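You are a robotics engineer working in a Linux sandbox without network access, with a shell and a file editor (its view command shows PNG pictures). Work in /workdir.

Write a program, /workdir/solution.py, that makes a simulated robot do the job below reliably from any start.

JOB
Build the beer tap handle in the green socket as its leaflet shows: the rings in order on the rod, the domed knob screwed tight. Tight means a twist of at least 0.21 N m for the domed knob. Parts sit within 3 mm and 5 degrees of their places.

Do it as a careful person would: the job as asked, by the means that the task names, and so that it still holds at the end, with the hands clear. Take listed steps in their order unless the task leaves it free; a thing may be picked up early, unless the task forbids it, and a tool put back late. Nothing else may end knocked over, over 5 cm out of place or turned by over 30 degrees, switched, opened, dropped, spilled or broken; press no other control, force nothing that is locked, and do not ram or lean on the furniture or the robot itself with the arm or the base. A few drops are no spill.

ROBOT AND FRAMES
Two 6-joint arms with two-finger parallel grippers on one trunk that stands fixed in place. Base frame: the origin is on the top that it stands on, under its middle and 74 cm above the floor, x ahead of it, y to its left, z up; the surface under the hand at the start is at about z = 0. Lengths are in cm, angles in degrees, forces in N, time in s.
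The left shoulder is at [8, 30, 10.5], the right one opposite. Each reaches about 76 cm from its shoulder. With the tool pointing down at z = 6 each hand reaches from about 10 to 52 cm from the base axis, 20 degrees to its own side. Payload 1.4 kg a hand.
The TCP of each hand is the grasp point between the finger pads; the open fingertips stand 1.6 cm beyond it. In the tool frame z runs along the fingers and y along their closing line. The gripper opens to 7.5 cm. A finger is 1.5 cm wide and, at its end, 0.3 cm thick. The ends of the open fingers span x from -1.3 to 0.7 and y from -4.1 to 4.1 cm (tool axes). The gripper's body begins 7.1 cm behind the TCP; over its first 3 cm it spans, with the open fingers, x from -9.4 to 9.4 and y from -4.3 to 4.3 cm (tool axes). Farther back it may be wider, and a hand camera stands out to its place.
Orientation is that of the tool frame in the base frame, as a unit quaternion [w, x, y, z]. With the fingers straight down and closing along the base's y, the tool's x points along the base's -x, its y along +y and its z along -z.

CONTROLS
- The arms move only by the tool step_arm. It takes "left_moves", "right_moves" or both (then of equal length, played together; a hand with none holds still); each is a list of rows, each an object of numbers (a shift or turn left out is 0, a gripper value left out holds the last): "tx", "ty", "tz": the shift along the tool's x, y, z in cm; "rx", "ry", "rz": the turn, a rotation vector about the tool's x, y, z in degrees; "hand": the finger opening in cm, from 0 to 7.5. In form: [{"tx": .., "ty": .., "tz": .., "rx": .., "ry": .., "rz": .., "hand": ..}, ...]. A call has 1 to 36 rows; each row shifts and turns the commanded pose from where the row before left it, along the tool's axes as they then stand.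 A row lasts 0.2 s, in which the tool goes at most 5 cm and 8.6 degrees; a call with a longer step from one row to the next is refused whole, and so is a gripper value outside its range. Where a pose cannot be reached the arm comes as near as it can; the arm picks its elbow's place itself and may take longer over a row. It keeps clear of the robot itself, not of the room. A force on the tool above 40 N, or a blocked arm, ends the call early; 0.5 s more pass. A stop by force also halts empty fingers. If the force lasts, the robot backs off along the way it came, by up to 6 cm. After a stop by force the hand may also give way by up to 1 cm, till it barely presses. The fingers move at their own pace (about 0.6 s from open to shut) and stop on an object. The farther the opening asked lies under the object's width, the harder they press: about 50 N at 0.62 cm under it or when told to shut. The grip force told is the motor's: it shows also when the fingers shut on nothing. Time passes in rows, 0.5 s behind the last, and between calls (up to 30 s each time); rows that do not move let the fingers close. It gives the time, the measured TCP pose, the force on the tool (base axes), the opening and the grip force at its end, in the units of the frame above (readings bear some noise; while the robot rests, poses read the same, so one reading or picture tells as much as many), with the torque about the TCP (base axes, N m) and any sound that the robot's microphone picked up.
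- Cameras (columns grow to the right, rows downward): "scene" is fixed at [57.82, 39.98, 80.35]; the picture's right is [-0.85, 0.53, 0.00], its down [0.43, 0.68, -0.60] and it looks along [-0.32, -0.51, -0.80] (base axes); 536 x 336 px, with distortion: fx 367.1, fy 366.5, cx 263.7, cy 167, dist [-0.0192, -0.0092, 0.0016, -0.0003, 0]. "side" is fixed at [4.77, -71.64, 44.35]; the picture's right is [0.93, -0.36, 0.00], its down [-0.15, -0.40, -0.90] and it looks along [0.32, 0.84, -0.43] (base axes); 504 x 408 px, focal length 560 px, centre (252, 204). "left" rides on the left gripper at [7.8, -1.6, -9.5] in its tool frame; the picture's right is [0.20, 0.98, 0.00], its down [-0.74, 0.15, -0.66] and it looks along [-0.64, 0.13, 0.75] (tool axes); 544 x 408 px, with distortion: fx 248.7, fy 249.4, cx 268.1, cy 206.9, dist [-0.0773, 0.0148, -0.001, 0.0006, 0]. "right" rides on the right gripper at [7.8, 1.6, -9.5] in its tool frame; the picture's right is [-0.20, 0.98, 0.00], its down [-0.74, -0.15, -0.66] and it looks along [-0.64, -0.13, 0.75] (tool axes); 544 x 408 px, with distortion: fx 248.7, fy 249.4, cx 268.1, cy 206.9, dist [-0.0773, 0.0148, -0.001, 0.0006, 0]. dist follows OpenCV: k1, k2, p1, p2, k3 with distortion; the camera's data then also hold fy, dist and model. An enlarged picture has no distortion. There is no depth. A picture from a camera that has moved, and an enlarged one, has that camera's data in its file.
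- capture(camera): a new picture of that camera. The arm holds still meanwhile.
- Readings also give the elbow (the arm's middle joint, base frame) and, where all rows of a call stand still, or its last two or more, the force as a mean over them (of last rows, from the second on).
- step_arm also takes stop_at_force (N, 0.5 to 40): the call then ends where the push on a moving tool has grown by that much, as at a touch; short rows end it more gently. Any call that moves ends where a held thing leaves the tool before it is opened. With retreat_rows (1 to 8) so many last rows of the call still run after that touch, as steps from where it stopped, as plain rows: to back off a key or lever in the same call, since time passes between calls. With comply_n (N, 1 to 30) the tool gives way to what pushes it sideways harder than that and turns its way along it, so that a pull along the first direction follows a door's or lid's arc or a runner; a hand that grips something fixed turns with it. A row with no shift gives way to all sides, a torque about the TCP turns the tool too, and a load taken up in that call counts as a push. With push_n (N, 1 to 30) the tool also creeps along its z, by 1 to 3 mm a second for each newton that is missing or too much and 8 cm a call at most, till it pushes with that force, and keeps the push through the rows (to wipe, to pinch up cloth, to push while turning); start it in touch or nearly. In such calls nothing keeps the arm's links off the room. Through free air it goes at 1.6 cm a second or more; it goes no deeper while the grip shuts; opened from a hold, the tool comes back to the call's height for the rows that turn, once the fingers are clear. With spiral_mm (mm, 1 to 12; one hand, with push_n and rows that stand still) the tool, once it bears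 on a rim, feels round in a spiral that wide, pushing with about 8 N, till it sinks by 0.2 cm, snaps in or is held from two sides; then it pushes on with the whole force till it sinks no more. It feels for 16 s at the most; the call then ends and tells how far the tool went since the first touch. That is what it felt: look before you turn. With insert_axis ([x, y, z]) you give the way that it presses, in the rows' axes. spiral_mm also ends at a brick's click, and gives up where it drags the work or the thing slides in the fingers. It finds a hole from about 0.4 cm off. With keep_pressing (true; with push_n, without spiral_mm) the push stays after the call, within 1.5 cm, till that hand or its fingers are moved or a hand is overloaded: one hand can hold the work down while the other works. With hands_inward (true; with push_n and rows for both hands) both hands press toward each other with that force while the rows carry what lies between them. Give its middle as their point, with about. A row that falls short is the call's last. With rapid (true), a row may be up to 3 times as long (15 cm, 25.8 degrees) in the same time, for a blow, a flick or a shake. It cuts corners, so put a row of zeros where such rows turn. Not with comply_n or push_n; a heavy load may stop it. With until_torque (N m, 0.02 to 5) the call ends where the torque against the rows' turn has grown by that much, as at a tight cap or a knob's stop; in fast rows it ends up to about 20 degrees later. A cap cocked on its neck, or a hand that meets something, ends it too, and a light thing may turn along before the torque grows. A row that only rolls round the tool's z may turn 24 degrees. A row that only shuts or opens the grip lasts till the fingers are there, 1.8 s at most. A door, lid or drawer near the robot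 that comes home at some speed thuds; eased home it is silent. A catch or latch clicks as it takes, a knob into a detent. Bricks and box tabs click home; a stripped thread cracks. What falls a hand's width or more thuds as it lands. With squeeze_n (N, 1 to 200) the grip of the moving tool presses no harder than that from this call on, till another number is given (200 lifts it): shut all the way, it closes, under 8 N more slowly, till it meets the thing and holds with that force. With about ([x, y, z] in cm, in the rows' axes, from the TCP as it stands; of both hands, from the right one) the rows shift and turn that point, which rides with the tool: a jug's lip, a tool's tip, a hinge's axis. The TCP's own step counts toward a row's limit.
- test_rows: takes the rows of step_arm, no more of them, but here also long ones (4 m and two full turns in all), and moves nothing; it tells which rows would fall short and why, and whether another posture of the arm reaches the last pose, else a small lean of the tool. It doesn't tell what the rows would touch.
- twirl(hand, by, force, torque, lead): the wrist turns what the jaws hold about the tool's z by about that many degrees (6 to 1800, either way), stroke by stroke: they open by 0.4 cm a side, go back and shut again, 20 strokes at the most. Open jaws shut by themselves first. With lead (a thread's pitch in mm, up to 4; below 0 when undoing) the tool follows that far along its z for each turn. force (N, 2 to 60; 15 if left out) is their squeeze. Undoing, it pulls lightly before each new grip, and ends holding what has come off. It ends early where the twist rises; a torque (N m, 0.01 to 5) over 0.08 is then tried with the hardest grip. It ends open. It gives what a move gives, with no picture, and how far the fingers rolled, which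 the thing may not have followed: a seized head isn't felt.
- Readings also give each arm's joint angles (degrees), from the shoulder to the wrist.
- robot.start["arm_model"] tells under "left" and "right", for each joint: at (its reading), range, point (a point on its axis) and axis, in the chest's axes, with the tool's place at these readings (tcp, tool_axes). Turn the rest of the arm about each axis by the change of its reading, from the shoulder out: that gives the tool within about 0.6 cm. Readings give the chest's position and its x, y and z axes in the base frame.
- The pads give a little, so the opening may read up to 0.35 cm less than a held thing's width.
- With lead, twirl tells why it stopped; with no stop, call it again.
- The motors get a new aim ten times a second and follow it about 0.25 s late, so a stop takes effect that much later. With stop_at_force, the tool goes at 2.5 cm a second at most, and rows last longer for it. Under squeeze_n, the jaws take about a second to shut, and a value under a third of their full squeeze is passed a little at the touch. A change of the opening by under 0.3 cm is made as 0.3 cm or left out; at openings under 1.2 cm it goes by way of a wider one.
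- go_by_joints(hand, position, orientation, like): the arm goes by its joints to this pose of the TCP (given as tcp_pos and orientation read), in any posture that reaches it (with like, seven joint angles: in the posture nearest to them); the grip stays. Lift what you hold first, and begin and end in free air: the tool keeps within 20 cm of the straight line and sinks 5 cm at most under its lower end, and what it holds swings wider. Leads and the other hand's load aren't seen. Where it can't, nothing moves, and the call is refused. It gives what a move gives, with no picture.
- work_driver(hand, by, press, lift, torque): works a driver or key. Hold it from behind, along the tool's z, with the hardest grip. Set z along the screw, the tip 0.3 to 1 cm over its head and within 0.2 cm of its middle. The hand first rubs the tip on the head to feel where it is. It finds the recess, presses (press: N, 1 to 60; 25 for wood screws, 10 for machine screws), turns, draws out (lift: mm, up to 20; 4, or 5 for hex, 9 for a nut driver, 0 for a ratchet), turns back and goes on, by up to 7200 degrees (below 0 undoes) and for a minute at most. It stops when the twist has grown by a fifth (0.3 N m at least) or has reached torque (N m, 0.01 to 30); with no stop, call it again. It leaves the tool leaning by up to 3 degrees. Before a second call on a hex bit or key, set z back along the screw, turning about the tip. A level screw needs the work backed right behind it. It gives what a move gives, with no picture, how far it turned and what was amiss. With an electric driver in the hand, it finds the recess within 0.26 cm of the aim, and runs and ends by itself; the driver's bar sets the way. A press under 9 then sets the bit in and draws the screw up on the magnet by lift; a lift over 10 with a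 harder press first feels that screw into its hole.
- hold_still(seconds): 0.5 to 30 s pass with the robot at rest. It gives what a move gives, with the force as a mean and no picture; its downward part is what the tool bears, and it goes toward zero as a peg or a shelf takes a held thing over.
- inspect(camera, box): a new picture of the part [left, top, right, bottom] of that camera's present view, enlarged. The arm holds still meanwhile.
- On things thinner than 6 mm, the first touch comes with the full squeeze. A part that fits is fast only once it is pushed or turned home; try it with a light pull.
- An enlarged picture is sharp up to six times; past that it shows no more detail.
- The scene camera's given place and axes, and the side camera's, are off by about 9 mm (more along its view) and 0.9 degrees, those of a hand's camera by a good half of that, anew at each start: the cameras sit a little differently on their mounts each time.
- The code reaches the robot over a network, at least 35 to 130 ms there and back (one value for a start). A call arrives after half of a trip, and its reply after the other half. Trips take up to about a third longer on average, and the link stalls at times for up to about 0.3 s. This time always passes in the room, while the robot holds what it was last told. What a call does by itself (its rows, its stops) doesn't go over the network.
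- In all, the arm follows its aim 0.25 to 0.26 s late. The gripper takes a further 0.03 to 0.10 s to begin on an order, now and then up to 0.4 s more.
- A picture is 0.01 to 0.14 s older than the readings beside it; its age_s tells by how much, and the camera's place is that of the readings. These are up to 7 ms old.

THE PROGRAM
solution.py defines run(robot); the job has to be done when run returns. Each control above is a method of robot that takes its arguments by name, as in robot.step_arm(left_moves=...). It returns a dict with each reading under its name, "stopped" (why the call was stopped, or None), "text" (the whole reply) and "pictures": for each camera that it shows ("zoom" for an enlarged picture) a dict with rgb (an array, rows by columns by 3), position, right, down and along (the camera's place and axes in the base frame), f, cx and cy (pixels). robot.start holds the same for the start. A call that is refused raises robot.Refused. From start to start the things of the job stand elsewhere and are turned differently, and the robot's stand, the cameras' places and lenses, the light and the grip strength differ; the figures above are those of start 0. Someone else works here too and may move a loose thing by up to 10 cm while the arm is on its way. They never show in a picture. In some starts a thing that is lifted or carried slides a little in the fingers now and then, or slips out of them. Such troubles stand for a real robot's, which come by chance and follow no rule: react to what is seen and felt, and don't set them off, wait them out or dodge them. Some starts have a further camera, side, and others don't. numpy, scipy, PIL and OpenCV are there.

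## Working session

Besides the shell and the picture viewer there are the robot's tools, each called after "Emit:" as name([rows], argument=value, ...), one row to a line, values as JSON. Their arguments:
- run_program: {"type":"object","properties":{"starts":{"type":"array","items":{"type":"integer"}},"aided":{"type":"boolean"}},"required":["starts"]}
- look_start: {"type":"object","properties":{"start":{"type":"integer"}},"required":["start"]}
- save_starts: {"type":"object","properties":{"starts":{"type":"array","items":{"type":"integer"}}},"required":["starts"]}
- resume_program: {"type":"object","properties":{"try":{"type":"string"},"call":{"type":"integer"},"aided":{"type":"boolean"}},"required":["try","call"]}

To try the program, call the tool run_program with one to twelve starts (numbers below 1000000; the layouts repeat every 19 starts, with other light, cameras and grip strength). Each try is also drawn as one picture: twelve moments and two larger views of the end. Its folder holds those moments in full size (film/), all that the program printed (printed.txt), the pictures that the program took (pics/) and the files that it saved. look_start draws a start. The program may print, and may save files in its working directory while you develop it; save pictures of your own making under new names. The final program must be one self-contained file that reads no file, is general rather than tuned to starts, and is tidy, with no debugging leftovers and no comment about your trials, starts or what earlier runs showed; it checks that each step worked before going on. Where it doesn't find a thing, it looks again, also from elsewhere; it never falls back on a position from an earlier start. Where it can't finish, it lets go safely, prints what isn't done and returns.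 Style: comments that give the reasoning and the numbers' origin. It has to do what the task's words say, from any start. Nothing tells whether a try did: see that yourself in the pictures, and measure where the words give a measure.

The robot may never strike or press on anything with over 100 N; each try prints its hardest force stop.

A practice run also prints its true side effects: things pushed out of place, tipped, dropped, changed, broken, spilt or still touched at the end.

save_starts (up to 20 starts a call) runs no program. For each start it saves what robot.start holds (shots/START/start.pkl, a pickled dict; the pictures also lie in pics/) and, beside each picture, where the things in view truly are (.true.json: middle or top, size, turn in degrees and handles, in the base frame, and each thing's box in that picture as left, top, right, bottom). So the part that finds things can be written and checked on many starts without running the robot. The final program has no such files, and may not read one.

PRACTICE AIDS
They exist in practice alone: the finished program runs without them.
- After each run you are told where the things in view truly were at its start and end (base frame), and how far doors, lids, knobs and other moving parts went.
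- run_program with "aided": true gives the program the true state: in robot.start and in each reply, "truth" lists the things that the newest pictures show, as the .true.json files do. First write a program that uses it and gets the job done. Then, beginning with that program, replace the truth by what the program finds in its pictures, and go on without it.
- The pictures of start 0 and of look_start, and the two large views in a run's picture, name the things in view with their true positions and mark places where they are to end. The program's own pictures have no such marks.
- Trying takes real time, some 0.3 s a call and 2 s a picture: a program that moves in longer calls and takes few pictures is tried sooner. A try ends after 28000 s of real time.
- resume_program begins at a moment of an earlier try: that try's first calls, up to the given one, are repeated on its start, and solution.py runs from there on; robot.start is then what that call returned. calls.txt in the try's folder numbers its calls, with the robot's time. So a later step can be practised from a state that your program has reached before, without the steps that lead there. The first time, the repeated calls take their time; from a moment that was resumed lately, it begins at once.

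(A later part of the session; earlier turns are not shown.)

View /workdir/pics/a.png

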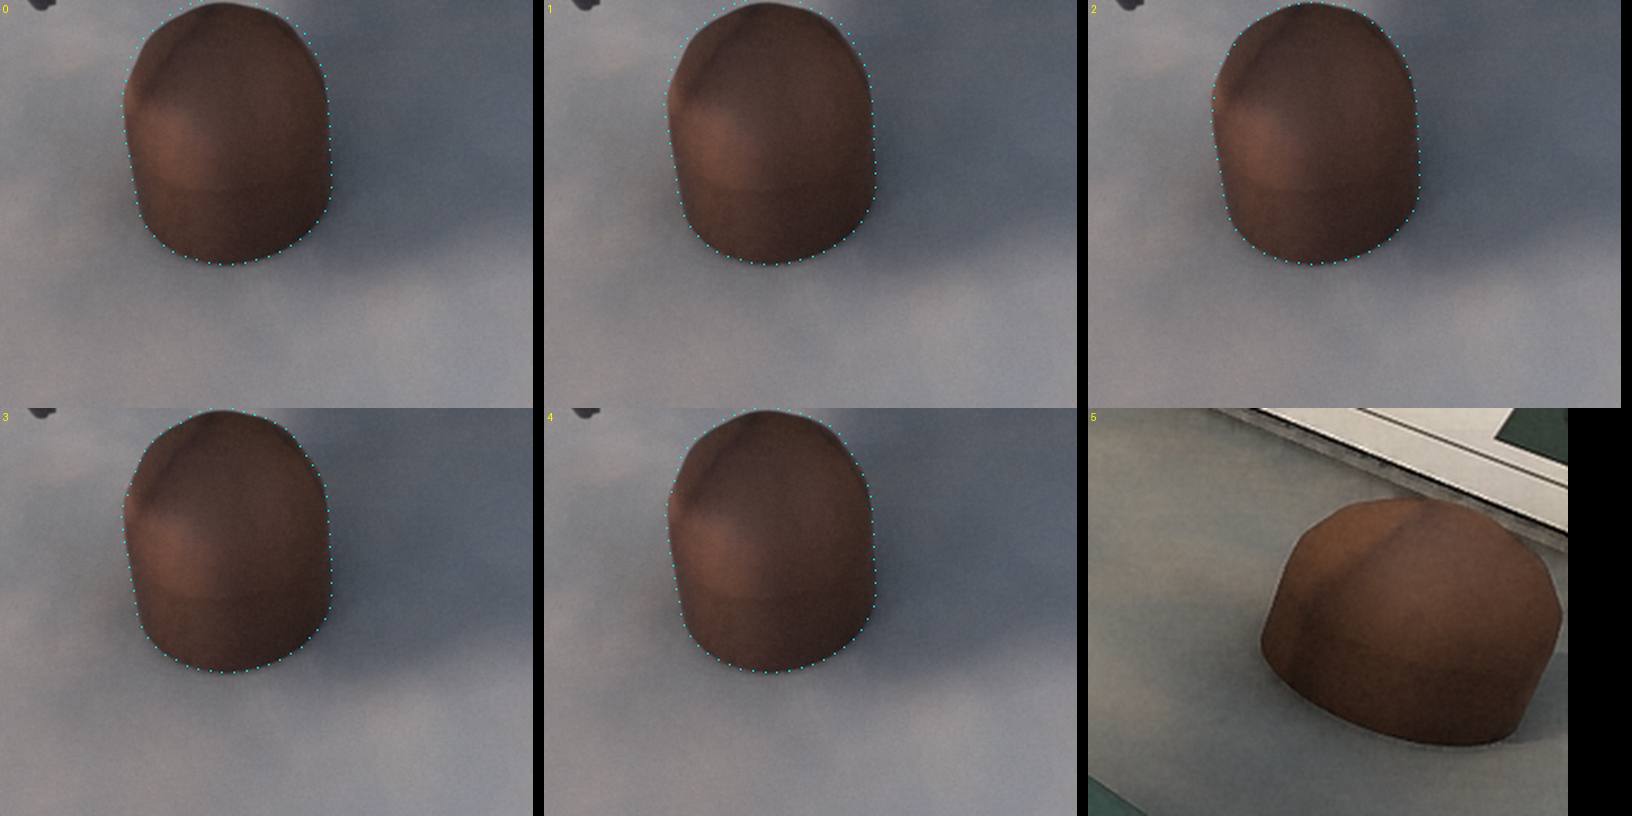

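```bash
cd /workdir && ls && cat build.sh && wc -l src/* dev/* && cat src/a_head.py src/c_vision.py
```

```text
__pycache__
build.sh
dev
pics
runs
shots
solution.py
src
start0
tab.py
#!/bin/sh
# usage: ./build.sh [extra files appended]
cd /workdir && cat src/a_*.py src/c_*.py src/b_*.py src/d_*.py src/e_*.py src/f_*.py src/g_*.py "$@" 2>/dev/null > solution.py; python3 -m py_compile solution.py && wc -l solution.py
    87 src/a_head.py
    82 src/b_things.py
   163 src/c_vision.py
   301 src/d_arm.py
    64 src/e_room.py
   262 src/f_job.py
   378 dev/D.pkl
    21 dev/cam0.py
    96 dev/core1.py
    37 dev/dbg.py
    21 dev/exp1.py
    30 dev/exp10.py
    32 dev/exp2.py
    38 dev/exp3.py
    25 dev/exp4.py
    19 dev/exp5.py
    27 dev/exp6.py
    19 dev/exp7.py
    22 dev/exp8.py
    29 dev/exp9.py
    31 dev/kin.py
    43 dev/lib0.py
    34 dev/load.py
    27 dev/m1.py
    14 dev/m2.py
    10 dev/m3.py
    40 dev/pre.py
    12 dev/sheet.py
    13 dev/t1.py
    34 dev/t10.py
    15 dev/t11.py
    16 dev/t2.py
    36 dev/t3.py
    24 dev/t3b.py
    11 dev/t4.py
    18 dev/t5.py
    16 dev/t6.py
    16 dev/t7.py
    31 dev/t8.py
     7 dev/t9.py
   109 dev/vis0.py
  2310 total
"""Builds the beer tap handle: rod into the socket, six rings onto the rod, knob screwed tight.

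Lengths are in cm, forces in N; angles are in radians unless a name or comment says degrees.
"""
import itertools
from dataclasses import dataclass

import cv2
import numpy as np
from scipy import ndimage
from scipy.optimize import least_squares
from scipy.spatial.transform import Rotation

UP = np.array([0.0, 0.0, 1.0])
EYE = np.eye(3)


class Trouble(Exception):
    """A step did not work; the message says what was seen or felt."""


# ---------------------------------------------------------------- geometry

def rot(vector):
    return Rotation.from_rotvec(vector).as_matrix()


def rotvec(matrix):
    return Rotation.from_matrix(matrix).as_rotvec()


def unit(v):
    return v / (np.linalg.norm(v, axis=-1, keepdims=True) + 1e-12)


def grid(*axes):
    return np.stack(np.meshgrid(*axes, indexing="ij"), -1).reshape(-1, len(axes))


def spin(degrees):
    """Turn(s) about the vertical."""
    return rot(np.multiply.outer(np.radians(degrees), UP))


def aim(yaw, tilt):
    """Tool axes with the fingers pointing down, leaning by tilt towards the heading yaw (degrees)."""
    return spin(yaw) @ rot(np.multiply.outer(np.radians(tilt), [0, -1, 0])) @ np.diag([-1.0, 1.0, -1.0])


def heading(R):
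    """The yaw of aim() that belongs to these tool axes."""
    return np.degrees(np.arctan2(-R[..., 0, 1], R[..., 1, 1]))


def lean_to(axis):
    """The shortest turn that takes the vertical to this axis."""
    return rot(unit(np.cross(UP, axis)) * np.arccos(np.clip(axis[2], -1, 1)))


def wrap(angle, period):
    return (angle + period / 2) % period - period / 2


@dataclass
class Pose:
    p: np.ndarray
    R: np.ndarray

    def __matmul__(self, other):
        return Pose(self.p + self.R @ other.p, self.R @ other.R)

    def __call__(self, points):
        return self.p + np.asarray(points) @ self.R.T

    def inverse(self):
        return Pose(-self.R.T @ self.p, self.R.T)

    def shifted(self, by):
        return Pose(self.p + by, self.R)

    def turned(self, turn, about):
        return Pose(about + turn @ (self.p - about), turn @ self.R)

    def lean(self):
        """Degrees between the z axis and the vertical."""
        return np.degrees(np.arccos(np.clip(self.R[2, 2], -1, 1)))


# ---------------------------------------------------------------- pictures

class View:
    """A picture with its lens and the camera's pose (axes: right, down, along)."""

    def __init__(self, picture):
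        self.rgb = picture["rgb"]
        axes = np.array([picture["right"], picture["down"], picture["along"]]).T
        self.pose = Pose(np.array(picture["position"], float), Rotation.from_matrix(axes).as_matrix())
        self.f = np.array([picture["f"], picture.get("fy", picture["f"])])
        self.centre = np.array([picture["cx"], picture["cy"]]) - 0.5   # pixel middles at whole numbers
        self.dist = np.array(picture.get("dist", np.zeros(5)), float)
        self.size = np.array(self.rgb.shape[1::-1])
        self.hidden = np.zeros(self.rgb.shape[:2], np.uint8)           # 1 where the own hand is in the way
        self.q = None                                                  # the arm's joints at the time
        # Logarithms make an edge as strong in shadow as in light; the 20 keeps dark grain down.
        self.log = np.log(cv2.GaussianBlur(self.rgb.astype(np.float32), (0, 0), 0.9) + 20)

    def project(self, local):
        """Pixels of points given in the camera's axes."""
        x, y = np.moveaxis(local[..., :2] / np.maximum(local[..., 2:], 0.01), -1, 0)
        k1, k2, p1, p2, k3 = self.dist
        r2 = np.minimum(x * x + y * y, 3)
        gain = 1 + k1 * r2 + k2 * r2 ** 2 + k3 * r2 ** 3
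        bent = [x * gain + 2 * p1 * x * y + p2 * (r2 + 2 * x * x), y * gain + p1 * (r2 + 2 * y * y) + 2 * p2 * x * y]
        return np.stack(bent, -1) * self.f + self.centre

    def pixels(self, points):
        return self.project((np.asarray(points) - self.pose.p) @ self.pose.R)

    def rays(self, pixels):
        xy = (np.atleast_2d(pixels).astype(float) - self.centre) / self.f
        xy = cv2.undistortPoints(xy[:, None], EYE, self.dist)[:, 0]
        return unit(np.c_[xy, np.ones(len(xy))] @ self.pose.R.T)

    def on_level(self, pixels, z):
        rays = self.rays(pixels)
        return self.pose.p + rays * (z - self.pose.p[2]) / np.minimum(rays[:, 2:], -0.01)

    def shows(self, pixels, margin=3):
        """Whether these pixels lie in the picture and off the hand."""
        inside = ((pixels > margin) & (pixels < self.size - 1 - margin)).all(-1)
        u, v = np.moveaxis(np.clip(pixels, 0, self.size - 1).astype(int), -1, 0)
        return inside & (self.hidden[v, u] == 0)

    def sample(self, pixels, image=None):
        image = self.log if image is None else image
        flat = np.asarray(pixels, np.float32).reshape(len(pixels), -1, 2)
        values = cv2.remap(image, flat[..., 0], flat[..., 1], cv2.INTER_LINEAR, borderMode=cv2.BORDER_REPLICATE)
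        return values.reshape(np.shape(pixels)[:-1] + image.shape[2:])

    def normals(self, points, tangents):
        pixels = self.pixels(points)
        along = unit(self.pixels(points + 0.01 * tangents) - pixels)
        return pixels, along[:, ::-1] * [-1, 1]

    def edges(self, pixels, normals, span):
        """Offset and weight (0 to 1) of the nearest clear edge within span pixels along each normal."""
        steps = np.arange(-span - 1, span + 1.01, 0.5)
        across = pixels[:, None] + normals[:, None] * steps[:, None]
        sideways = normals[:, None, ::-1] * [1, -1]
        profile = sum(self.sample(across + k * sideways) for k in (-1.5, 0, 1.5)) / 3
        slope, steps = np.linalg.norm(profile[:, 4:] - profile[:, :-4], axis=2), steps[2:-2]
        middle = slope[:, 1:-1]
        peaks = np.pad(middle * ((middle >= slope[:, :-2]) & (middle > slope[:, 2:])), ((0, 0), (1, 1)))
        best = np.argmax(np.minimum(peaks, 0.25) * np.exp(-0.5 * (steps / (0.6 * span)) ** 2), 1)
        best, row = np.clip(best, 1, len(steps) - 2), np.arange(len(best))
        a, b, c = (slope[row, best + k] for k in (-1, 0, 1))
        offsets = steps[best] + 0.5 * np.clip(0.5 * (a - c) / np.minimum(a - 2 * b + c, -1e-6), -1, 1)
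        return offsets, np.clip((peaks[row, best] - 0.02) / 0.08, 0, 1) * self.shows(pixels)


# An outline is an array of rows (point, tangent) in a thing's own axes.

def arc(centre, radius, count, start=0.0, end=2 * np.pi):
    a = start + (np.arange(count) + 0.5) / count * (end - start)
    return np.c_[centre + radius * np.c_[np.cos(a), np.sin(a), 0 * a], -np.sin(a), np.cos(a), 0 * a]


def line(start, end, count):
    start, end = np.array(start, float), np.array(end, float)
    part = (np.arange(count)[:, None] + 0.5) / count
    return np.c_[start + part * (end - start), np.tile(unit(end - start), (count, 1))]


def path(corners, count):
    return np.vstack([line(a, b, count) for a, b in zip(corners[:-1], corners[1:])])


def silhouette(points, eye, count):
    """The outer outline of a convex body with these corner points, as seen from eye."""
    facing = lean_to(unit(points.mean(0) - eye))
    local = (points - eye) @ facing
    flat = local[:, :2] / local[:, 2:]
    hull = cv2.convexHull(flat.astype(np.float32), returnPoints=False)[:, 0]
    hull = np.r_[hull, hull[0]]
    run = np.r_[0, np.cumsum(np.linalg.norm(np.diff(flat[hull], axis=0), axis=1))]
    at = (np.arange(count) + 0.5) / count * run[-1]
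    side = np.searchsorted(run, at) - 1
    a, b = points[hull[side]], points[hull[side + 1]]
    return np.c_[a + (b - a) * ((at - run[side]) / (run[side + 1] - run[side]))[:, None], unit(b - a)]


def placed(outline, view, pose):
    """Points and tangents, in the view's frame of reference, of the outline that a thing at pose shows."""
    rows = outline(pose.inverse()(view.pose.p))
    return pose(rows[:, :3]), rows[:, 3:] @ pose.R.T


def match(view, outline, poses, reach):
    """Slides each pose's outline over the picture by up to reach cm. Gives the best one and its edge score."""
    distance = np.linalg.norm(poses[0].p - view.pose.p)
    scale = view.f[0] / distance
    step = max(1.0, scale / 14)                                        # cells of about 0.7 mm
    small = cv2.resize(view.log, None, fx=1 / step, fy=1 / step, interpolation=cv2.INTER_AREA)
    gx, gy = (cv2.Sobel(small, cv2.CV_32F, *order) / 4 for order in ((1, 0), (0, 1)))
    # Doubled angles, so that an edge counts the same whichever side is brighter.
    field = np.dstack([(gx * gx - gy * gy).sum(2), 2 * (gx * gy).sum(2)])
    field /= np.linalg.norm(field, axis=2, keepdims=True) + 0.08 ** 2
    k = int(reach * scale / step) + 1
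    field = np.pad(cv2.GaussianBlur(field, (0, 0), 1.0), ((2 * k, 2 * k), (2 * k, 2 * k), (0, 0)))
    best = (-1.0, poses[0])
    for pose in poses:
        pixels, normals = view.normals(*placed(outline, view, pose))
        score = np.zeros((2 * k + 1, 2 * k + 1), np.float32)
        for (u, v), (nu, nv) in zip(np.round((pixels + 0.5) / step - 0.5).astype(int) + k, normals):
            if 0 <= u < field.shape[1] - 2 * k and 0 <= v < field.shape[0] - 2 * k:
                score += field[v:v + 2 * k + 1, u:u + 2 * k + 1] @ np.float32([nu * nu - nv * nv, 2 * nu * nv])
        if score.max() / len(pixels) > best[0]:
            v, u = np.unravel_index(score.argmax(), score.shape)
            ray = view.rays(view.pixels(pose.p) + np.array([u - k, v - k]) * step)[0]
            best = (score.max() / len(pixels), Pose(view.pose.p + ray * np.linalg.norm(pose.p - view.pose.p), pose.R))
    return best[1], best[0]


def fit(sights, pose, spread, prior=None, spans=(10, 6, 4, 3, 2, 2)):
    """Moves a thing's pose till its outlines lie on the pictures' edges.

    sights: (view, outline) pairs. spread: how far the pose may plausibly lie from prior, as three shifts and
    three turns in the prior's axes. Gives the pose and the share of the visible outline that lies on edges.
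    """
    prior, stiffness = prior or pose, np.diag(1 / np.square(spread))
    for span in spans:
        slopes, gaps, weights, visible = [], [], [], 0
        for view, outline in sights:
            points, tangents = placed(outline, view, pose)
            pixels, normals = view.normals(points, tangents)
            moves = [*prior.R.T, *(np.cross(axis, points - pose.p) for axis in prior.R.T)]
            slopes.append(np.array([((view.pixels(points + 1e-4 * m) - pixels) * normals).sum(1) for m in moves]).T * 1e4)
            gap, weight = view.edges(pixels, normals, span)
            gaps.append(gap)
            weights.append(weight)
            visible += max(view.shows(pixels).sum(), len(pixels) / 2)
        slope, gap, weight = np.vstack(slopes), np.concatenate(gaps), np.concatenate(weights)
        off = np.r_[(pose.p - prior.p) @ prior.R, rotvec(pose.R @ prior.R.T) @ prior.R]
        move = np.zeros(6)
        for _ in range(8):                                             # reweighting drops the stray edges
            trust = weight / (1 + ((slope @ move - gap) / max(0.5, span / 4)) ** 2) ** 2
            move = np.linalg.solve(slope.T @ (slope * trust[:, None]) + stiffness, slope.T @ (trust * gap) - stiffness @ off)
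        pose = Pose(pose.p + prior.R @ move[:3], rot(prior.R @ move[3:]) @ pose.R)
    return pose, np.sum((np.abs(slope @ move - gap) < 1) & (weight > 0.2)) / visible
```

```bash
cd /workdir && cat src/b_things.py src/d_arm.py
```

```text
# ---------------------------------------------------------------- the things of the job

@dataclass(frozen=True)
class Kind:
    """A turned part as it stands on the table: its wall as (radius, height) pairs from the foot up, and its bore."""
    name: str
    wall: tuple
    bore: float

    @property
    def height(self):
        return self.wall[-1][1]

    @property
    def radius(self):
        return max(r for r, _ in self.wall)

    def corners(self, count=48):
        """Points round the wall; the rims are bevelled, which takes 0.4 mm off at each end."""
        return np.vstack([arc(np.clip(z, 0.04, self.height - 0.04) * UP, r, count)[:, :3] for r, z in self.wall])

    def outline(self, eye):
        rows = [silhouette(self.corners(), eye, 64)]
        for (radius, z), outward in ((self.wall[0], -1), (self.wall[-1], 1)):
            if self.bore and (eye[2] - z) * outward > 0:   # a face that the eye sees adds its bore and its near rim
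                near = np.arctan2(eye[1], eye[0])
                rows += [arc(z * UP, self.bore, 20), arc(z * UP - 0.04 * outward * UP, radius, 16, near - 1.3, near + 1.3)]
        return np.vstack(rows)

    def box(self, margin):
        return grid(*[[-self.radius - margin, self.radius + margin]] * 2, [0, self.height])


# The parts in the leaflet's order, with their measures.
RINGS = [Kind("brown foot ring", ((1.25, 0), (1.45, 2.2)), 0.54),
         Kind("pale ring", ((1.45, 0), (1.6, 1.6)), 0.54),
         Kind("red cone ring", ((1.6, 0), (1.95, 2.4)), 0.54),
         Kind("black ring", ((1.95, 0), (2.1, 1.5)), 0.54),
         Kind("label barrel", ((2.1, 0), (2.1, 3.0)), 0.54),
         Kind("oak shoulder ring", ((2.1, 0), (1.6, 1.6)), 0.54)]
KNOB = Kind("domed knob", ((1.6, 0), (1.6, 1.9), (1.4, 2.5), (0.9, 3.0), (0.2, 3.2)), 0)
PARTS = RINGS + [KNOB]

SOCKET_TOP, PLATE_TOP, PLATE_HALF, HEX_HOLE = 2.36, 0.89, np.array([3.47, 4.47]), 1.117


def hexagon(radius, z):
    a = np.radians(np.arange(7) * 60)
    return np.c_[radius * np.cos(a), radius * np.sin(a), np.full(7, z)]


def socket_outline(eye):
    """The four screw heads, the hex hole's rim and the plate's edges against the table."""
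    rows = [arc(centre, 0.355, 12) for centre in grid([-2.5, 2.5], [-3.5, 3.5], [1.0])]
    rows.append(path(hexagon(HEX_HOLE, SOCKET_TOP), 8))
    corners = np.array([(-1, -1), (1, -1), (1, 1), (-1, 1), (-1, -1)]) * PLATE_HALF
    for a, b in zip(corners[:-1], corners[1:]):
        middle = (a + b) / 2
        z = 0 if (eye[:2] - middle) @ middle > 0 else PLATE_TOP
        rows.append(line([*(0.9 * a + 0.1 * middle), z], [*(0.9 * b + 0.1 * middle), z], 14))
    return np.vstack(rows)


# The rod, from its foot up: hex foot, ferrule, shaft, thread. In the socket its foot stands 1 cm above the table.
HEX_FOOT, FERRULE, FERRULE_TOP, SHAFT, SHAFT_TOP, THREAD, ROD_LENGTH = 1.1, 1.255, 3.0, 0.5, 15.0, 0.4, 16.4
ROD_SEAT = 1.0
TIP_HEIGHT = ROD_SEAT + ROD_LENGTH


def flanks(eye, radius, low, high, count):
    """The two outer edges of a cylinder about the z axis."""
    near, half = np.arctan2(eye[1], eye[0]), np.arccos(min(radius / np.hypot(eye[0], eye[1]), 1))
    sides = [radius * np.array([np.cos(a), np.sin(a), 0]) for a in (near - half, near + half)]
    return np.vstack([line(side + low * UP, side + high * UP, count) for side in sides])


def tip_outline(eye, bare=4.0):
    """The rod's upper end, bare for this length, about the middle of its end face."""
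    return np.vstack([flanks(eye, SHAFT, -bare, SHAFT_TOP - ROD_LENGTH, 14), flanks(eye, THREAD, -1.0, -0.2, 8),
                      arc(0 * UP, 0.31, 20)])


# ---------------------------------------------------------------- arms

class Chain:
    """One arm's joints as the robot describes them. All methods take many postures at once."""

    def __init__(self, start, name):
        model, chest, axes = start["arm_model"][name], np.array(start["chest position"]), np.array(start["chest axes"])
        self.used = [i for i, (low, high) in enumerate(model["range"]) if high > low]
        self.rest = np.radians(model["at"])[self.used]
        self.low, self.high = np.radians(model["range"])[self.used].T
        self.points = np.array(model["point"])[self.used] @ axes + chest
        self.axes = unit(np.array(model["axis"])[self.used] @ axes)
        self.tool = Pose(np.array(model["tcp"]) @ axes + chest,
                         Rotation.from_matrix((np.array(model["tool_axes"]) @ axes).T).as_matrix())

    def frames(self, q):
        """The tool's place and axes, and each joint's axis and a point on it."""
        q = np.atleast_2d(q)
        turns = rot((self.axes * (q - self.rest)[:, :, None]).reshape(-1, 3)).reshape(len(q), 6, 3, 3)
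        R, shift = np.tile(EYE, (len(q), 1, 1)), np.zeros((len(q), 3))
        axes, points = np.empty((2, len(q), 6, 3))
        for i in range(6):
            axes[:, i], points[:, i] = R @ self.axes[i], R @ self.points[i] + shift
            R = R @ turns[:, i]
            shift = points[:, i] - R @ self.points[i]
        return R @ self.tool.p + shift, R @ self.tool.R, axes, points

    def solve(self, p, R, seed=None, frames=None):
        """Joint angles for tool poses, and the degrees left to the nearest joint limit (negative: no reach)."""
        p = np.atleast_2d(p)
        R = np.broadcast_to(R, (len(p), 3, 3))
        if seed is None:                                   # the start posture, swung and rolled towards the pose
            wrist = p + R @ ((self.points[4] - self.tool.p) @ self.tool.R) - self.points[0]
            swing = np.arctan2(wrist[:, 1], wrist[:, 0])
            seed = np.tile(self.rest, (len(p), 1))
            seed[:, 0] = swing * self.axes[0, 2]
            seed[:, 5] = wrap(np.radians(heading(R)) - swing, 2 * np.pi) * self.axes[5, 2]
        q = np.array(np.broadcast_to(seed, (len(p), 6)))
        for _ in range(30):                                # damped Newton steps; a radian counts like 20 cm
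            at, turned, axes, points = (frames or self.frames)(q)
            miss = np.c_[p - at, 20 * rotvec(R @ turned.transpose(0, 2, 1))]
            if np.abs(miss).max() < 1e-3:
                break
            J = np.concatenate([np.cross(axes, at[:, None] - points), 20 * axes], 2)
            step = np.linalg.solve(J @ J.transpose(0, 2, 1) + 0.2 * np.eye(6), J @ miss[:, :, None])[:, :, 0]
            q += step * np.minimum(1, 0.4 / (np.abs(step).max(1, keepdims=True) + 1e-9))
        slack = np.degrees(np.minimum(q - self.low, self.high - q).min(1))
        return q, np.where(np.abs(miss).max(1) < 0.02, slack, -99)


# A finger's sections along the tool's z: (z, how far back in x, thickness). Measured in the hand cameras' pictures.
FINGER = [(1.6, -0.8, 0.3), (0.5, -1.7, 0.5), (-1.0, -2.8, 0.8), (-2.5, -4.4, 1.4), (-4.0, -6.6, 1.9),
          (-5.5, -9.8, 2.4), (-6.6, -9.8, 2.4)]


def finger_points(side, width):
    return np.vstack([grid(np.linspace(back, 0.55, int((0.55 - back) / 1.5) + 2),
                           side * (width / 2 + np.array([0, thick])), [z]) for z, back, thick in FINGER])


def finger_outline(width):
    """The edges of both fingers that face the hand camera, in the tool's axes."""
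    outer = np.array([[0.49, 0.31, 1.6], [0.51, 0.8, -1.25], [0.57, 2.32, -5.0]]) + [0, width / 2, 0]
    inner = np.array([[0.39, 0.06, 1.6], [-0.75, 0.05, 1.6], [-3.19, 0.05, -1.8]]) + [0, width / 2, 0]
    rows = np.vstack([path(outer, 14), line(outer[0], inner[0], 4), line(*inner[:2], 6), line(*inner[1:], 16)])
    return np.vstack([rows, rows * [1, -1, 1, 1, -1, 1]])


class Arm:
    """Moves one arm in true coordinates, in spite of soft joints and readings that are some degrees off."""

    # How far each joint's command must lead before the joint slides, and how much stiffer than the motor's
    # spring the friction holds until then. Both were measured as command minus reading after moves.
    DEAD_BAND = np.radians([0.3, 0.55, 0.55, 0.42, 0.38, 0.35])
    STICKING = np.array([1.2, 1.8, 1.8, 1.8, 1.6, 1.4])
    # The plausible size of each error that calibration solves for, six numbers each: the joints' zeros, their sag
    # under the hand's weight, their scale, the base's pose (the socket defines the frame) and the camera's mount.
    ERROR_SPREAD = np.array([[0.03] * 6, [0.015] * 6, [0.01] * 6, [2, 2, 0.5, 0.015, 0.015, 0.02],
                             [0.5, 0.5, 0.5, 0.006, 0.006, 0.006]])

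    def __init__(self, robot, name):
        self.robot, self.name, self.side = robot, name, 1 if name == "left" else -1
        self.chain = Chain(robot.start, name)
        self.lens = View(robot.start["pictures"][name])
        self.mount = self.chain.tool.inverse() @ self.lens.pose
        self.errors = np.zeros((5, 6))
        self.sightings = []              # (joints, camera pose as the socket's picture gives it, socket's middle)
        self.tcp_in_camera = None
        self.load = np.zeros((0, 3))     # corner points of what the hand holds, in the tool's axes
        self.bias = np.zeros(6)          # the part of command minus reading that is not friction
        self.read(robot.start)
        self.command = self.q.copy()

    # -- where the hand truly is

    def frames(self, q, errors=None):
        zeros, sag, scale, base, _ = self.errors if errors is None else errors
        p, R, axes, points = self.chain.frames(q)
        weight_at = p + R @ [-4.4, 0, -14]
        moment = (np.cross(weight_at[:, None] - points, -UP) * axes).sum(2) / 30
        p, R, axes, points = self.chain.frames(q + zeros + sag * moment + scale * (q - self.chain.rest))
        stand = Pose(base[:3], EYE).turned(rot(base[3:]), self.chain.points[0] + base[:3])
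        return stand(p), stand.R @ R, axes @ stand.R.T, stand(points)

    def tool(self, q=None):
        p, R, _, _ = self.frames(self.q if q is None else q)
        return Pose(p[0], R[0])

    def true_mount(self, errors=None):
        off = (self.errors if errors is None else errors)[4]
        return Pose(self.mount.p + off[:3], rot(off[3:]) @ self.mount.R)

    def camera(self, q=None):
        return self.tool(q) @ self.true_mount()

    def solve(self, p, R, seed=None):
        return self.chain.solve(p, R, seed, self.frames)

    def calibrate(self):
        """Fits the errors to the sightings of the socket (good to 0.5 mm and 0.15 degrees) and of the fingers."""
        q = np.array([s[0] for s in self.sightings])
        seen_R = np.array([s[1].R for s in self.sightings])
        marks = np.array([s[2] for s in self.sightings])
        in_camera = np.array([pose.inverse()(mark) for _, pose, mark in self.sightings])

        def misfit(x):
            errors = x.reshape(5, 6) * self.ERROR_SPREAD
            mount = self.true_mount(errors)
            p, R, _, _ = self.frames(q, errors)
            shift = p + np.einsum("nij,nj->ni", R, mount(in_camera)) - marks
            turn = np.degrees(rotvec(seen_R @ (R @ mount.R).transpose(0, 2, 1)))
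            fingers = [] if self.tcp_in_camera is None else (mount.inverse().p - self.tcp_in_camera) / [0.02, 0.02, 0.06]
            return np.r_[shift.ravel() / 0.05, turn.ravel() / 0.15, fingers, x]

        best = least_squares(misfit, (self.errors / self.ERROR_SPREAD).ravel(), loss="soft_l1", f_scale=3, max_nfev=15)
        self.errors = best.x.reshape(5, 6) * self.ERROR_SPREAD

    def sight_fingers(self):
        """Finds how the camera sits on the hand from the empty fingers' outline at two openings."""
        sights = []
        for width in (4.0, 7.5):
            self.grip(width)
            view = View(self.robot.inspect(camera=self.name, box=[160, 120, 400, 300])["pictures"]["zoom"])
            view.pose = Pose(np.zeros(3), EYE)
            sights.append((view, lambda eye, rows=finger_outline(self.width): rows))
        given = self.mount.inverse()
        guess, _ = match(*sights[1], [given.shifted([0, 0, d]) for d in np.arange(-1.6, 1.7, 0.4)], 1.5)
        pose, share = fit(sights, guess, [0.5] * 3 + [0.004] * 3, given, spans=(12, 10, 8, 6, 4, 3, 2, 2))
        if share > 0.5:
            self.tcp_in_camera = pose.p
        return share > 0.5

    # -- pictures

    def look(self, points=None):
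        """A picture from the hand camera, enlarged on these points if any are given."""
        if points is None:
            view = View(self.robot.capture(camera=self.name)["pictures"][self.name])
        else:
            self.lens.pose, size = self.camera(), self.lens.size
            pixels = np.clip(self.lens.pixels(points), 0, size)
            low, high = pixels.min(0), pixels.max(0)
            half = size / 2 * np.clip(((high - low) / size).max(), 1 / 6, 0.9)     # sharp up to six times
            middle = np.clip((low + high) / 2, half, size - half)
            box = [int(b) for b in np.r_[middle - half, middle + half]]
            view = View(self.robot.inspect(camera=self.name, box=box)["pictures"]["zoom"])
        read = view.pose @ self.mount.inverse()            # a picture tells the pose with more digits than a reply
        self.q = view.q = self.chain.solve(read.p, read.R, self.q)[0][0]
        view.pose = self.camera()
        view.hidden = self.hand_mask(view)
        return view

    def hand_mask(self, view):
        mask, to_camera = np.zeros(view.hidden.shape, np.uint8), self.true_mount().inverse()
        body = grid([-9.8, -4, 1], np.linspace(-5.5, 5.5, 5), [-6, -9])
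        for points in (finger_points(-1, self.width), finger_points(1, self.width), body, self.load):
            if len(points):
                cv2.fillConvexPoly(mask, cv2.convexHull(view.project(to_camera(points)).astype(np.int32)), 1)
        return cv2.dilate(mask, np.ones((7, 7), np.uint8))

    # -- moving

    def read(self, reply):
        w, x, y, z = reply[self.name + "_orientation"]
        joints = np.radians(reply[self.name + "_joint angles"])[self.chain.used]
        self.q = self.chain.solve(reply[self.name + "_tcp_pos"], Rotation.from_quat([x, y, z, w]).as_matrix(), joints)[0][0]
        self.width = reply[self.name + "_gripper_width"]
        self.force = np.array(reply[self.name + "_wrist_force"])
        self.torque = np.array(reply[self.name + "_torque"])
        self.reply = reply

    def send(self, commands, **options):
        """Plays joint commands as rows. Raises Trouble if the robot cuts the move short."""
        for first in range(0, len(commands), 36):
            batch = np.vstack([self.command, commands[first:first + 36]])
            p, R, _, _ = self.chain.frames(batch)
            back = R[:-1].transpose(0, 2, 1)
            steps = np.c_[np.einsum("nij,nj->ni", back, np.diff(p, axis=0)), np.degrees(rotvec(back @ R[1:]))]
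            rows = [dict(zip(("tx", "ty", "tz", "rx", "ry", "rz"), step.tolist())) for step in steps]
            self.call(rows, **options)
            self.command = batch[-1]

    def call(self, rows, **options):
        reply = self.robot.step_arm(**{self.name + "_moves": rows}, **options)
        self.read(reply)
        if reply["stopped"] or "out of reach" in reply["text"]:
            self.command, self.bias = self.q.copy(), np.zeros(6)       # the robot starts anew from where it stands
            raise Trouble(f"the {self.name} arm stopped short: {reply['stopped'] or 'out of reach'}")

    def grip(self, width, squeeze=200):
        self.call([{"hand": float(width)}, {}, {}], squeeze_n=squeeze)

    def follow(self, postures, free=True):
        """Goes through the postures, each joint's command leading by what its friction takes."""
        lead, before, commands = self.command - self.q - self.bias, self.q, []
        for q in postures:
            wanted = lead + self.STICKING * (q - before)
            lead, before = np.clip(wanted, -self.DEAD_BAND, self.DEAD_BAND), q
            commands.append(q + self.bias + lead)
        self.send(np.array(commands))
        if free:                         # a joint that slid and still missed shows an offset, such as a load's sag
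            slid = np.abs(lead) > 0.99 * self.DEAD_BAND
            self.bias = np.clip(self.bias + 0.7 * slid * (postures[-1] - self.q), -0.03, 0.03)

    def glide(self, pose, pace=1.5, free=True):
        """A straight move, at most pace cm and three times as many degrees a row."""
        now = self.tool()
        turn = rotvec(pose.R @ now.R.T)
        count = int(max(np.linalg.norm(pose.p - now.p), np.degrees(np.linalg.norm(turn)) / 3) / pace) + 1
        part = np.arange(1, count + 1)[:, None] / count
        postures, slack = self.solve(now.p + part * (pose.p - now.p), rot(part * turn) @ now.R, self.q)
        if slack.min() < 0:
            raise Trouble(f"the {self.name} arm cannot reach along the line")
        self.follow(postures, free)

    def settle(self, pose, within=0.04, tries=6):
        """Corrects in free air till the tool is this near the pose; a degree counts like 0.15 cm."""
        for _ in range(tries):
            now = self.tool()
            if max(np.linalg.norm(pose.p - now.p), 0.15 * np.degrees(np.linalg.norm(rotvec(pose.R @ now.R.T)))) < within:
                return
            self.glide(pose)

    def shake(self, strength=2.0, count=10):
        """A fading tremor about the command. It leaves the joints free of friction, and works a part into a fit."""
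        swings = np.r_[np.linspace(strength, 0.1, count) * (-1.0) ** np.arange(count), 0]
        self.send(self.command + swings[:, None] * self.DEAD_BAND)

    # -- keeping clear

    def clearance(self, postures, room, width=None, skip=()):
        """For each posture, the least distance of hand, load and forearm from the things in the room."""
        width = self.width if width is None else width
        camera = self.mount.p + [0.8, 0, -0.9]
        hand = np.vstack([finger_points(-1, width), finger_points(1, width), self.load,
                          grid(np.linspace(-9.4, 0.8, 8), np.linspace(-4.5, 4.5, 7), [-7.1, -9.8]),
                          camera + grid([-1.5, 0, 1.5], [-1.5, 1.5], [-1.5, 0, 1.5]), np.linspace([-1.5, 0, -13], camera, 8)])
        p, R, _, joints = self.frames(postures)
        back = R.transpose(0, 2, 1)
        forearm = joints[:, 2:3] + np.linspace(0.3, 1, 7)[:, None] * (joints[:, 3:4] - joints[:, 2:3])
        links = np.concatenate([p[:, None] + grid([-4.4], [0], [-12, -15, -18]) @ back, joints[:, 4:5], forearm], 1)
        return np.minimum(room.distance(p[:, None] + hand @ back, skip).min(1),
                          room.distance(links, skip).min(1) - 4.2)     # the links are 8.4 cm thick

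    def route(self, goal, room, skip=()):
        """Postures that lead to goal with 1.5 cm to spare (less only if an end has less), or None."""
        ends = np.array([self.q, goal])
        need = min(1.5, self.clearance(ends, room, skip=skip).min() - 0.3)

        def free(a, b):
            return self.clearance(np.linspace(a, b, int(np.abs(a - b).max() / 0.03) + 3), room, skip=skip).min() > need

        if free(*ends):
            return list(ends)
        p, R, _, _ = self.frames(ends)
        random = np.random.default_rng(0)
        for attempt in range(150):       # up and over, ever higher and wider
            via = p + random.normal(0, min(attempt / 10, 6), (2, 3))
            via[:, 2] = random.uniform(np.minimum(p[:, 2], 23), np.minimum(p[:, 2] + 4 + attempt, 25))
            via, slack = self.solve(via, R if attempt % 2 else aim(heading(R), 28))
            if slack.min() > 3 and free(ends[0], via[0]) and free(via[1], ends[1]) and free(*via):
                return [ends[0], *via, ends[1]]
        return None

    def travel(self, goal, room, skip=()):
        """Goes to the posture round the things in the room. Tells whether there was a way."""
        way = self.route(goal, room, skip)
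        if way is None:
            return False
        postures = []
        for a, b in zip(way[:-1], way[1:]):
            p, R, _, _ = self.frames(np.linspace(a, b, 21))
            shift = 20 * np.linalg.norm(np.diff(p, axis=0), axis=1).max()
            turn = 20 * np.degrees(np.linalg.norm(rotvec(R[:-1].transpose(0, 2, 1) @ R[1:]), axis=1).max())
            part = np.linspace(0, 1, int(max(shift / 3, turn / 5.5)) + 3)[1:, None]
            part -= 0.04 * np.sin(2 * np.pi * part)        # softer at both ends, a quarter faster between
            postures += list(a + part * (b - a))
        self.follow(np.array(postures))
        return True
```

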